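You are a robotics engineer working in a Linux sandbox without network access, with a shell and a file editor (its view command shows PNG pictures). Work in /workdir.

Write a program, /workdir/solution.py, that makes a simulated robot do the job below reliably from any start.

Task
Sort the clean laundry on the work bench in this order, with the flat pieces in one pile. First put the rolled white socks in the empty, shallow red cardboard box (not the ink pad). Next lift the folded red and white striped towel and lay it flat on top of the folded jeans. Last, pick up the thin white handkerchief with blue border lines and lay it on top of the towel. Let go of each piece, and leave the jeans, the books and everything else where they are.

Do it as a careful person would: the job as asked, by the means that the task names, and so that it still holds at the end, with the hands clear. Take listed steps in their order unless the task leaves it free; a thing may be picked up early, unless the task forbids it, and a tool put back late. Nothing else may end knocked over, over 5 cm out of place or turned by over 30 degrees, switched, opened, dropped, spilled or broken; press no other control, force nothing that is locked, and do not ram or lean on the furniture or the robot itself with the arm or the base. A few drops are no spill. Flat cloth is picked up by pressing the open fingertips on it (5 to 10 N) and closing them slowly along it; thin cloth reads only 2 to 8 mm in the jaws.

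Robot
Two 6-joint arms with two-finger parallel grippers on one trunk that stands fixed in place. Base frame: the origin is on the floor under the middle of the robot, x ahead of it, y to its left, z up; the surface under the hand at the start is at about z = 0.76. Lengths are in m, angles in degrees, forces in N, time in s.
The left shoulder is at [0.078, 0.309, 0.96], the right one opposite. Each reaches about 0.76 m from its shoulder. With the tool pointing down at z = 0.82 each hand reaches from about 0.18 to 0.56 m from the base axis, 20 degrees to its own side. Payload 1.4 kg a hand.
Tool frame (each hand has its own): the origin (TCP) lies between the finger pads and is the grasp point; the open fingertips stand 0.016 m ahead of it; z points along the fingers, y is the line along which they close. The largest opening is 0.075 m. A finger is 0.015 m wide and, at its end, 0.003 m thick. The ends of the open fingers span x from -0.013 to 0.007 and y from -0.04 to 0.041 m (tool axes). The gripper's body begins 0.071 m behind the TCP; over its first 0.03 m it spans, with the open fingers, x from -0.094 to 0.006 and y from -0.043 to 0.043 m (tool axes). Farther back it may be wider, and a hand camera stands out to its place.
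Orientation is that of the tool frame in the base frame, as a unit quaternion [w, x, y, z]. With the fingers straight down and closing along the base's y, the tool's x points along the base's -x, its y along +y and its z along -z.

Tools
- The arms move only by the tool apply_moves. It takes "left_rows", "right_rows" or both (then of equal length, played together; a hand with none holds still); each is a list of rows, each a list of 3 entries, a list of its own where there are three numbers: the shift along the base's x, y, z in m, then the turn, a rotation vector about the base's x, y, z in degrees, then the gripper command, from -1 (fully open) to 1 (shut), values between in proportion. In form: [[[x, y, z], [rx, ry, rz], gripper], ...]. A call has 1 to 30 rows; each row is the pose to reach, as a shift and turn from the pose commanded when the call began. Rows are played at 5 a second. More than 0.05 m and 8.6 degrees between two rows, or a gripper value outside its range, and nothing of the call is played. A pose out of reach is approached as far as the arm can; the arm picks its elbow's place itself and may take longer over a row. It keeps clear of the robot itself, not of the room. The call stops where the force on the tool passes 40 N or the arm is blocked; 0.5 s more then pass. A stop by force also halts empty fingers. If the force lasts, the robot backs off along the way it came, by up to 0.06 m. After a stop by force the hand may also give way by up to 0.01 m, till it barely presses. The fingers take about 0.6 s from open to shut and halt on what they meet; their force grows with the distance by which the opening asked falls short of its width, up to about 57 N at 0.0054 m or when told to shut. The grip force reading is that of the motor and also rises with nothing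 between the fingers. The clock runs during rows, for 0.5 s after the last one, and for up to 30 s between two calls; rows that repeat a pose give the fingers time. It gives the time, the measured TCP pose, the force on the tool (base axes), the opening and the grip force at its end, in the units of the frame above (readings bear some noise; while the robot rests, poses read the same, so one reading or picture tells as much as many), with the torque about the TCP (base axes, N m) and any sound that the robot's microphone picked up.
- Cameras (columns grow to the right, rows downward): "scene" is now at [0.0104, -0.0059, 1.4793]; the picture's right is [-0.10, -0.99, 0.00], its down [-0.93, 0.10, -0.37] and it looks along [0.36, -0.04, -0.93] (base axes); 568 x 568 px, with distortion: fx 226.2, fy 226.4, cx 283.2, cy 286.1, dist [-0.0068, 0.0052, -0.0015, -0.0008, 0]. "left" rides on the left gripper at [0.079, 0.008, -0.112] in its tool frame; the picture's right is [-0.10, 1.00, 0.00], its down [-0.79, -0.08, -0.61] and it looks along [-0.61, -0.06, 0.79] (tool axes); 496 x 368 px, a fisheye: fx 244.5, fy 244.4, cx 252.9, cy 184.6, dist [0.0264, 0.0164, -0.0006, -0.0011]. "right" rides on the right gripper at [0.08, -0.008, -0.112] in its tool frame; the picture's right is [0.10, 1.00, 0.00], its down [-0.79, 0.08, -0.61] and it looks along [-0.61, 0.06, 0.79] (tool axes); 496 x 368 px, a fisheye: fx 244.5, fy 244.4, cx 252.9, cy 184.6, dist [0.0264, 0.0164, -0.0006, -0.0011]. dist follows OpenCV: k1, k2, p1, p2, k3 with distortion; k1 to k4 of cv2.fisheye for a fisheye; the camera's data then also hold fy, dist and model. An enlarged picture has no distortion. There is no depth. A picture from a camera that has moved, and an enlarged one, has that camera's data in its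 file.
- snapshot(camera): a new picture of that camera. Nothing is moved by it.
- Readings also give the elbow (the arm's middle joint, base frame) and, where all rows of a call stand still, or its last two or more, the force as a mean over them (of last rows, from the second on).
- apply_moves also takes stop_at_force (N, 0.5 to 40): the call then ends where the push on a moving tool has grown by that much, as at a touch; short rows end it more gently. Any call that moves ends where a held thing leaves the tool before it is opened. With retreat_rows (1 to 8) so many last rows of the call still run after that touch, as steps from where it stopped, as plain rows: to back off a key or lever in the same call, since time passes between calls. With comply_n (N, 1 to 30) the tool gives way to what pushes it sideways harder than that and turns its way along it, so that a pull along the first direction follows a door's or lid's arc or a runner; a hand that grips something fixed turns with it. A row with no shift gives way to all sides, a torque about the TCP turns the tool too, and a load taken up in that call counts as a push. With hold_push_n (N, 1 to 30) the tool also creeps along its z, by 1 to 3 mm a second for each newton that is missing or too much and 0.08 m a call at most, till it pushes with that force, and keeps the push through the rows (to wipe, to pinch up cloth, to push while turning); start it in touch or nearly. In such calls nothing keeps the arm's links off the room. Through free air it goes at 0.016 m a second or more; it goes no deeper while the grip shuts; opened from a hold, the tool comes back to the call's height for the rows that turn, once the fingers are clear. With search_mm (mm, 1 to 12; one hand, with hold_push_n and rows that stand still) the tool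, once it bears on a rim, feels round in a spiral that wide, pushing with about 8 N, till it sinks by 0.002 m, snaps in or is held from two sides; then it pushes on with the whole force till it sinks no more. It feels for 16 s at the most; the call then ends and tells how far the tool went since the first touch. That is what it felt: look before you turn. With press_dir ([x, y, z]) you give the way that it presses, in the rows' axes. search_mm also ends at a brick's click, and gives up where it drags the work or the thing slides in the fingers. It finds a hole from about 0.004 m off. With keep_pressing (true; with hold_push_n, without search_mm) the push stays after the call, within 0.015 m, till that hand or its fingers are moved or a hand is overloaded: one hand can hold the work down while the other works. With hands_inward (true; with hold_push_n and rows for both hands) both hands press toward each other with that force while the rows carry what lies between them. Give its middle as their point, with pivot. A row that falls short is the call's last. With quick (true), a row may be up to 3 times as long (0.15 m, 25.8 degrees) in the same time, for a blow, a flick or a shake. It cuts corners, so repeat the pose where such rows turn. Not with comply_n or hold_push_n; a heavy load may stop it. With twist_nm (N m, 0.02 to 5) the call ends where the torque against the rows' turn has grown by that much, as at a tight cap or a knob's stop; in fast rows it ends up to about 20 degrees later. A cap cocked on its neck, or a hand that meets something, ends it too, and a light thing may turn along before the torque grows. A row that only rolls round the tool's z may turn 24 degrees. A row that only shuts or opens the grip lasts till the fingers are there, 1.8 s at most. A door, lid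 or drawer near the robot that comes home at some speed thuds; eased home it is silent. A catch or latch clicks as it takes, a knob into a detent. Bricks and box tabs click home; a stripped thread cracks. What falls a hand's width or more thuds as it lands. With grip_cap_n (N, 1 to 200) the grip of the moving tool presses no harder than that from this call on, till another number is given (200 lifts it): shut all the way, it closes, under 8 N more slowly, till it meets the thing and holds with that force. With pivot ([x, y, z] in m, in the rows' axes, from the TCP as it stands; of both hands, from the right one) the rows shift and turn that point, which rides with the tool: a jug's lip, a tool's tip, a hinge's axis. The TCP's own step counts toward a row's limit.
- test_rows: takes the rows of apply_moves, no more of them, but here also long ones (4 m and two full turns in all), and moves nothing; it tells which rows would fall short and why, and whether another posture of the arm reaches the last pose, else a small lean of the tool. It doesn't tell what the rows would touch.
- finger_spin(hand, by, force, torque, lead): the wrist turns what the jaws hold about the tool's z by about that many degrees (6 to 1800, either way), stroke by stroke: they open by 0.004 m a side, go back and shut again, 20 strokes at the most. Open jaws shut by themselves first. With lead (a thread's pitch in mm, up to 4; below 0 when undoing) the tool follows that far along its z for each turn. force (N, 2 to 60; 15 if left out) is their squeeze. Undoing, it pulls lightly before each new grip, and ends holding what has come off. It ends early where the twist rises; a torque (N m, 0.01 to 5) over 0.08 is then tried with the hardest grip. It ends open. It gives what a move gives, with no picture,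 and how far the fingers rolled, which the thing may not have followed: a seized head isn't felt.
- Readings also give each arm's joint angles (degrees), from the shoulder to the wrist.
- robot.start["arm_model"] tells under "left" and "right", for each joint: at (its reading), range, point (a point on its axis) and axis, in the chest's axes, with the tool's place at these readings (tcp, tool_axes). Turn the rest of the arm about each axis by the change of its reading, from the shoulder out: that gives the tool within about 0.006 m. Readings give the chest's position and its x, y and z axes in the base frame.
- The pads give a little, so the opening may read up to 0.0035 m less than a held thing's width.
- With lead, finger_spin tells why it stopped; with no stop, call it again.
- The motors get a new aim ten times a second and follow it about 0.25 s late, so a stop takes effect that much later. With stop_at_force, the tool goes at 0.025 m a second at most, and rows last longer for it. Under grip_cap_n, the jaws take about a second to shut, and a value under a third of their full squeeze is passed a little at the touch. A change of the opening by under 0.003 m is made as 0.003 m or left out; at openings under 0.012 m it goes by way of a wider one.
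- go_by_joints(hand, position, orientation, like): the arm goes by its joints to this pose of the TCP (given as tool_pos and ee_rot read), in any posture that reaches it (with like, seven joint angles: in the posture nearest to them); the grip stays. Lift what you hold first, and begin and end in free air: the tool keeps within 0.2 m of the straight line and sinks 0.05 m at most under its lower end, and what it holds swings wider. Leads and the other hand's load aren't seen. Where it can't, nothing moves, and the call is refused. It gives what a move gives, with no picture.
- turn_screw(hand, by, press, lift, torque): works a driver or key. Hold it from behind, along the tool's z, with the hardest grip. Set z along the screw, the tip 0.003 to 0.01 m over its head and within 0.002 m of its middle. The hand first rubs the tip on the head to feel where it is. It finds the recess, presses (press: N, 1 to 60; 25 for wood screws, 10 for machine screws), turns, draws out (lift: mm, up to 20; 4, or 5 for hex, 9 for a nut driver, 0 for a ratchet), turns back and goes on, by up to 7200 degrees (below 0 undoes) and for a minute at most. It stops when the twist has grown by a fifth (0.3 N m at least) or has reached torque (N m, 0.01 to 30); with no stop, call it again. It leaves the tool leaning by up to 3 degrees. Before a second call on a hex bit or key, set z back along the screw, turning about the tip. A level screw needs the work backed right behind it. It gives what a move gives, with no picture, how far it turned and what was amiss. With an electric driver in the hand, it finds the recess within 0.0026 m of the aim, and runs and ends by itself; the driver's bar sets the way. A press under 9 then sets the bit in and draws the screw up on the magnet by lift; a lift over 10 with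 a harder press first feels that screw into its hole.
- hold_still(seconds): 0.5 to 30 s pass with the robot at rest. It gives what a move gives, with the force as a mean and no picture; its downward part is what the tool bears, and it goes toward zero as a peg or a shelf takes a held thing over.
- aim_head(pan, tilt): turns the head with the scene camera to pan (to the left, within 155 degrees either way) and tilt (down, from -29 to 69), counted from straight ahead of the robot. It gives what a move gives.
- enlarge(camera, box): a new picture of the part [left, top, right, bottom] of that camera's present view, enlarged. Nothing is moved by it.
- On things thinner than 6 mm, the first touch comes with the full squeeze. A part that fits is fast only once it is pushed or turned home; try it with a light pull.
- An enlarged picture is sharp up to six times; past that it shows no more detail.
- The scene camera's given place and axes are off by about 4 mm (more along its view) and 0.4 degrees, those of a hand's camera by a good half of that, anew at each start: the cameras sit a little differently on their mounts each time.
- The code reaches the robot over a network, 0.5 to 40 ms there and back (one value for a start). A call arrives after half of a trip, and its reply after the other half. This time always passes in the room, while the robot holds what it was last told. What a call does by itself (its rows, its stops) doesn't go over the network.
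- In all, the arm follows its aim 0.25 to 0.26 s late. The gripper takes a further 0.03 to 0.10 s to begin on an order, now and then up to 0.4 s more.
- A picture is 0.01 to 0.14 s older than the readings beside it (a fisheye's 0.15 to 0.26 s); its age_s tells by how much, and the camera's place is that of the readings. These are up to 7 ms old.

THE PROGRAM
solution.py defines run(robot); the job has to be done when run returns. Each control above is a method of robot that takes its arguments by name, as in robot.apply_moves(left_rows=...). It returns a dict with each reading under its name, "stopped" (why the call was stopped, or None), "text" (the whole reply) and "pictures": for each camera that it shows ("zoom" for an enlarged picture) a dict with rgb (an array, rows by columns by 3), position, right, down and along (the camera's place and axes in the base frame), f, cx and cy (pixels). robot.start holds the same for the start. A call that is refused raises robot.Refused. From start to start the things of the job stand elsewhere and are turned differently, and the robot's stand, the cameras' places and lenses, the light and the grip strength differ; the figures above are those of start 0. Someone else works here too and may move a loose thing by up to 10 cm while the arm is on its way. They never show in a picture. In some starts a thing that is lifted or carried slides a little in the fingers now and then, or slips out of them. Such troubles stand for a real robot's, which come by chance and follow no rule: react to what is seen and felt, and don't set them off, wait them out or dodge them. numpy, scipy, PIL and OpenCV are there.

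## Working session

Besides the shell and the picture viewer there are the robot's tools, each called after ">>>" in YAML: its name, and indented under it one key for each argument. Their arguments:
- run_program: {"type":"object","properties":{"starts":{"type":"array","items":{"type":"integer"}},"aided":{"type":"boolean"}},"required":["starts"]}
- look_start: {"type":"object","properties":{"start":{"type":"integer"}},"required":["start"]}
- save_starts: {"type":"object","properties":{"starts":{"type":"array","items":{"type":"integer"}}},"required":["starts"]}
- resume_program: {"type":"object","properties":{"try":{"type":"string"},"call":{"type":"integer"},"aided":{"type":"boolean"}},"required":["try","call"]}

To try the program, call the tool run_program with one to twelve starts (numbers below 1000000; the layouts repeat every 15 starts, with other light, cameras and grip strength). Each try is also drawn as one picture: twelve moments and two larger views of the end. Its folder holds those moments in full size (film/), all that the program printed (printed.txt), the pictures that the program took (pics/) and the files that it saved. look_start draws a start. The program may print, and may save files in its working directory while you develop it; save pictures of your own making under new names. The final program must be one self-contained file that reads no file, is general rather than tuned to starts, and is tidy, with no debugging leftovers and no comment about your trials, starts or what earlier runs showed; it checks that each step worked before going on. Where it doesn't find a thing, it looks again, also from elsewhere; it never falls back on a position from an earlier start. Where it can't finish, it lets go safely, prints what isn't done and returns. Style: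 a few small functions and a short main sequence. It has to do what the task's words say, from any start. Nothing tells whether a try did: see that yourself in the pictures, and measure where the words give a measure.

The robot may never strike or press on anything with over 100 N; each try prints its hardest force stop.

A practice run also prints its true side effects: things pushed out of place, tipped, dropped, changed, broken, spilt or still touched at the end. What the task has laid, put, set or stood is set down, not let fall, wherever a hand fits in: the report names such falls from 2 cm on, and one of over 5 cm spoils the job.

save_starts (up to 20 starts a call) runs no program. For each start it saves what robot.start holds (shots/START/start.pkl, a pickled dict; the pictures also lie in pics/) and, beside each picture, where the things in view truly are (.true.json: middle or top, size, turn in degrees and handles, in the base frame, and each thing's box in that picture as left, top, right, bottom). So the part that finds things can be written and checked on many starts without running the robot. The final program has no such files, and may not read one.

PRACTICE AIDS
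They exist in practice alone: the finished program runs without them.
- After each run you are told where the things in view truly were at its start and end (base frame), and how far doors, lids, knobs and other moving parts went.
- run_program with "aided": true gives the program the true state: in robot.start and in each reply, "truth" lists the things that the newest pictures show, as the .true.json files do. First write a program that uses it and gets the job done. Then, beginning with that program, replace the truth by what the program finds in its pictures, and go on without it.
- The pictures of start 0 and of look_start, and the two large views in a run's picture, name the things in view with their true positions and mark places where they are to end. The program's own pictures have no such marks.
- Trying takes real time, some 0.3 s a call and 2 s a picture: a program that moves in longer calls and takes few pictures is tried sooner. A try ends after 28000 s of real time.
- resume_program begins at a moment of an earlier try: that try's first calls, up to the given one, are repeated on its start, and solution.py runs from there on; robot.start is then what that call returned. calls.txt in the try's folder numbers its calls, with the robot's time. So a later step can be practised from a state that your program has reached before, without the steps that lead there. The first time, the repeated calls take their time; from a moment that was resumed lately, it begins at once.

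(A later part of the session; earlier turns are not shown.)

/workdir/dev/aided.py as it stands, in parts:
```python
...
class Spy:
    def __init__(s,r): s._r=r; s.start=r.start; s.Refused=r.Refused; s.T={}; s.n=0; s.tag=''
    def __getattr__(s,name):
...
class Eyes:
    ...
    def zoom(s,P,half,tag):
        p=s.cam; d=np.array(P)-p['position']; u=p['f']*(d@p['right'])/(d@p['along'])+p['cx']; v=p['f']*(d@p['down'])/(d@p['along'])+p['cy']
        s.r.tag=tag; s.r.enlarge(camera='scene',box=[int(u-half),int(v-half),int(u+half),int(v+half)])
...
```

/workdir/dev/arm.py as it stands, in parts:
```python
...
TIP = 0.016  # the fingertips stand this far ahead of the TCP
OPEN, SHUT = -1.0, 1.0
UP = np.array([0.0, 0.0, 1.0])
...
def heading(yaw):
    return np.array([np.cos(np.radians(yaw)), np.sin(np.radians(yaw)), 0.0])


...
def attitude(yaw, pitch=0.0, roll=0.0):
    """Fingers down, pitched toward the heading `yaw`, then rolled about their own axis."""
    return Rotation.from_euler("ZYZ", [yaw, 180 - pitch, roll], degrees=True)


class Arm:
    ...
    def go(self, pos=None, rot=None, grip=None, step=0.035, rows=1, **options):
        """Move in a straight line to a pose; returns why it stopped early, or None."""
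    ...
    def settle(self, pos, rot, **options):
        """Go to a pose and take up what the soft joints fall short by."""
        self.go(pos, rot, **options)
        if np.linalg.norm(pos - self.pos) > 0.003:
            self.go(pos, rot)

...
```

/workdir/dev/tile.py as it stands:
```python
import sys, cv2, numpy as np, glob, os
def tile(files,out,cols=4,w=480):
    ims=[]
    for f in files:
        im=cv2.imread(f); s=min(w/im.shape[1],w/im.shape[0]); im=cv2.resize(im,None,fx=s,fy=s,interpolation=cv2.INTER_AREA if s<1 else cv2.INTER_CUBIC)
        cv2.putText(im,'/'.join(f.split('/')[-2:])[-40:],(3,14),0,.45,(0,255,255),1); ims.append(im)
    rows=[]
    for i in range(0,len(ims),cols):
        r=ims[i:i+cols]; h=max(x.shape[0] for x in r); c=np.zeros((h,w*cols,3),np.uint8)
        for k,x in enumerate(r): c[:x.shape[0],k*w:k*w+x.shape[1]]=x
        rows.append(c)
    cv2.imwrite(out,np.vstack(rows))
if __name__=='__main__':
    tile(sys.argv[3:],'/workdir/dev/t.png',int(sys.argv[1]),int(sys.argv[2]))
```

View /workdir/dev/t.png

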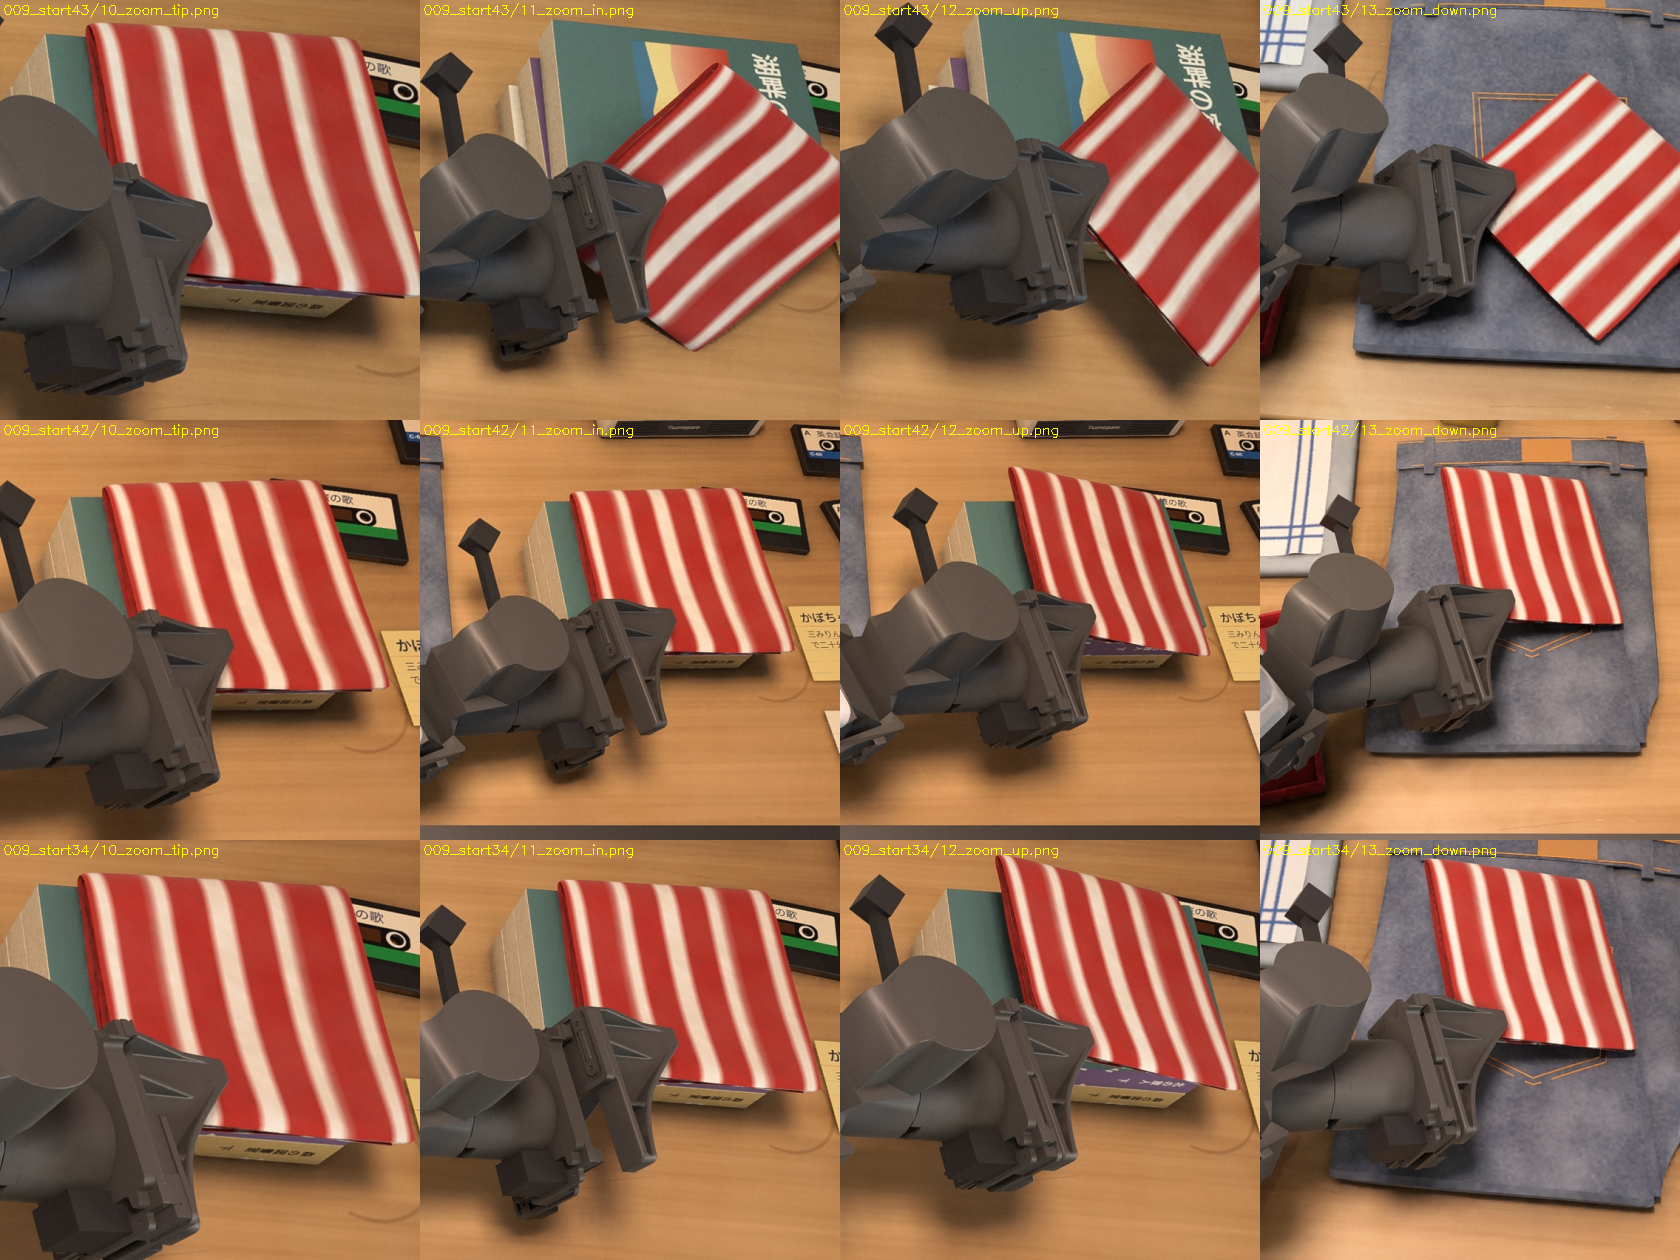

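```bash
cd /workdir; cut -c1-150 runs/009_start43/calls.txt | sed -n 28,44p; ls runs/009_start43/film; grep -B12 -A2 "not in the hand\|s30L" runs/009_start39/log.txt | cut -c1-170 | head -20
cd dev; cat > r1.py <<'E'
def run(robot):
    robot=Spy(robot); left=Arm(robot,'left'); eyes=Eyes(robot); left.grip=SHUT
    eyes.cam=robot.snapshot(camera='scene')['pictures']['scene']
    c=np.array([.362,-.402,.858]); yaw=-87; tip=c-heading(-5)*.067+heading(85)*.036
    rot=attitude(yaw,75,90); grasp=tip-rot.apply(UP)*TIP; back=heading(yaw)*.07
    def look(t): eyes.zoom(grasp,60,t); robot.snapshot(camera='left')
    left.go(grasp-back+UP*.04,rot); look('back')
    left.settle(grasp-back,rot,grip=-.8,rows=4); look('pre')
    for k in (.66,.33,0): left.go(grasp-back*k,rot,step=.015); look(f'in{k}')
E
cat arm.py steps.py aided.py r1.py > ../solution.py
```

```text
28 29.6 s enlarge
29 34.0 s apply_moves
30 37.2 s apply_moves
31 37.9 s apply_moves
32 37.9 s enlarge
33 39.1 s apply_moves
34 40.5 s apply_moves
35 41.2 s apply_moves
36 42.7 s apply_moves
37 43.5 s apply_moves
38 43.5 s enlarge
39 46.7 s apply_moves
40 48.4 s apply_moves
41 48.4 s enlarge
42 48.5 s test_rows
43 51.4 s apply_moves
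44 52.3 s apply_moves
00_0s.png
01_6s.png
02_11s.png
03_23s.png
04_37s.png
05_43s.png
06_57s.png
07_63s.png
08_74s.png
09_91s.png
10_96s.png
11_105s.png
      TRUE 14_zoom_s2L folded tea towel [0.471, -0.218, 0.8] -95.0 0 
t=63.4 l n=19 d=[ 0.407 -0.485 -0.111] g=-1.0 -> [0.628 0.022 0.917] F[-12.8, 6.6, -2.3] w=0.0739 q[29, 57, 0, 43, 34, 107, 17]
t=64.6 l n=3 d=[ 0.002 -0.005 -0.101] g=-1.0 -> [0.63  0.015 0.813] F[-3.0, 1.0, 0.4] w=0.0739 q[29, 68, 0, 42, 28, 106, 17]
t=65.9 l n=4 d=[ 0.     0.    -0.022] g=-1.0 -> [0.632 0.015 0.798] F[-3.4, 2.2, 2.1] w=0.0739 q[29, 69, 0, 45, 24, 106, 17]
t=67.0 l n=3 d=[ 0.     0.    -0.015] g=-1.0 -> [0.635 0.012 0.791] F[-3.2, 2.9, 4.4] w=0.0739 q[29, 70, 0, 45, 22, 106, 17]
t=68.0 l n=2 d=[ 0.     0.    -0.007] g=-1.0 -> [0.638 0.011 0.791] F[0.1, -0.2, 5.2] w=0.0739 q[29, 70, 0, 45, 21, 107, 17]
t=71.3 l n=10 d=[0. 0. 0.] g=1.0 -> [0.642 0.011 0.787] F[-4.8, 3.8, 2.8] w=0.0 q[29, 71, 0, 44, 20, 107, 17]
laypath 2
t=72.8 l n=5 d=[-0.013  0.005  0.083] g=1.0 -> [0.617 0.022 0.838] F[7.5, -3.6, -2.0] w=0.0 q[29, 64, 0, 45, 32, 106, 17]
t=73.9 l n=5 d=[0.    0.    0.142] g=1.0 -> [0.617 0.02  0.935] F[-4.9, 2.6, 0.7] w=0.0 q[29, 67, 0, 17, 55, 106, 18] 
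    ! left hand out of reach, approached as far as the arm can: row 3 (row 3: the arm is stretched; short by 0.004 m and 0.0 degrees)
t=77.4 l n=14 d=[-0.397  0.48   0.085] g=-1.0 -> [0.22  0.5   1.014] F[-3.1, -4.7, -4.5] w=0.0749 q[-50, -3, 0, 99, 73, 87, -15]
      TRUE 16_zoom_s30L handkerchief [0.649, 0.051, 0.78]   0.97
t=82.0 l n=20 d=[ 0.41  -0.514 -0.104] g=-1.0 -> [ 0.629 -0.015  0.918] F[-11.9, 8.0, -1.3] w=0.0749 q[32, 60, 0, 39, 32, 109, 18]
t=83.1 l n=3 d=[ 0.002  0.001 -0.102] g=-1.0 -> [ 0.628 -0.014  0.815] F[-3.5, 1.4, 2.8] w=0.0749 q[32, 69, 0, 43, 24, 109, 18]
```

>>> resume_program:
  try: "009_start43"
  call: 32
  aided: true

```text
start 43: the program crashed; ended at 38 s after 1 calls; force stops 0; side effects: none; picture: runs/010_start43/film.png
truly, at the start (base frame, m): rolled socks middle [0.329, 0.309, 0.79], turned -138.0 degrees; red box top [0.333, 0.138, 0.764], turned -101.0 degrees; folded tea towel middle [0.362, -0.402, 0.858], turned -95.0 degrees; folded jeans middle [0.399, -0.102, 0.776], turned -92.0 degrees; handkerchief middle [0.612, 0.201, 0.779], its own corners [[0.499, 0.336, 0.779], [0.48, 0.088, 0.78], [0.727, 0.071, 0.779], [0.747, 0.311, 0.781]], 100% lying open; red card box middle [0.333, 0.138, 0.773], turned -101.0 degrees; book middle [0.373, -0.395, 0.835], turned -95.0 degrees; book middle [0.373, -0.395, 0.805], turned -95.0 degrees; book middle [0.373, -0.395, 0.775], turned -95.0 degrees; rubber stamp middle [0.63, -0.327, 0.799], turned -95.0 degrees; right bench drawer middle [0.364, -0.379, 0.645], slid to 0.0 (shut 0.0, open 0.32); left bench drawer middle [0.418, 0.229, 0.645], slid to 0.0 (shut 0.0, open 0.32); sponge middle [0.682, -0.081, 0.776]; cassette middle [0.454, -0.553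, 0.764], turned -105.0 degrees
truly, at the end (base frame, m): rolled socks middle [0.338, 0.145, 0.794], turned 166.0 degrees; red box top [0.333, 0.138, 0.764], turned -101.0 degrees; folded tea towel middle [0.362, -0.402, 0.858], turned -95.0 degrees; folded jeans middle [0.399, -0.102, 0.776], turned -92.0 degrees; handkerchief middle [0.612, 0.201, 0.779], its own corners [[0.499, 0.336, 0.779], [0.48, 0.088, 0.78], [0.727, 0.071, 0.779], [0.747, 0.311, 0.781]], 100% lying open; book middle [0.373, -0.395, 0.835], turned -95.0 degrees; book middle [0.373, -0.395, 0.805], turned -95.0 degrees; book middle [0.373, -0.395, 0.775], turned -95.0 degrees; right bench drawer middle [0.364, -0.379, 0.645], slid to 0.0 (shut 0.0, open 0.32); recipe card middle [0.209, -0.601, 0.761], turned -95.0 degrees; cassette middle [0.454, -0.553, 0.764], turned -105.0 degrees; recipe card middle [0.313, -0.61, 0.761], turned -95.0 degrees; rubber stamp middle [0.63, -0.327, 0.799], turned -95.0 degrees; disc player play key middle [0.585, -0.549, 0.801], slid to -0.0 (shut 0.0, open 0.002); disc player skip key middle [0.582, -0.578, 0.801], slid to -0.0 (shut 0.0, open 0.002); disc player open catch middle [0.61, -0.556, 0.807], slid to -0.0 (shut 0.0, open 0.006)
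truly, parts that move: right bench drawer slides from 0 (shut) to 320 (open) mm: 0 at the start, 0 to 0 on the way, 0 at the end; left bench drawer slides from 0 (shut) to 320 (open) mm: 0 at the start, 0 to 0 on the way, 0 at the end; disc player play key slides from 0 (shut) to 2 (open) mm: -0 at the start, -0 to -0 on the way, -0 at the end; disc player skip key slides from 0 (shut) to 2 (open) mm: -0 at the start, -0 to -0 on the way, -0 at the end; iron heat dial turns from 0 (shut) to 270 (open) degrees: 0 at the start, 0 to 0 on the way, 0 at the end; disc player open catch slides from 0 (shut) to 6 (open) mm: -0 at the start, -0 to -0 on the way, -0 at the end
Traceback (most recent call last):
  File "solution.py", line 282, in run
    eyes.cam=robot.snapshot(camera='scene')['pictures']['scene']
             ~~~~~~~~~~~~~~^^^^^^^^^^^^^^^^
  File "solution.py", line 232, in f
    s.n+=1; nm=f'{s.n:02d}_{k}_{s.tag}'; cv2.imwrite(nm+'.png',p['rgb'][...,::-1]); q={a:b for a,b in p.items() if a!='rgb'}; q['truth']=r.get('truth'); q['state']=getattr(s,'state',None); pickle.dump(q,open(nm+'.pkl','wb'))
                                                                                                                                                                                             ~~~~~~~~~~~^^^^^^^^^^^^^^^^^^^^^^^^
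AttributeError: Can't get local object 'Spy.__getattr__.<locals>.f'
```

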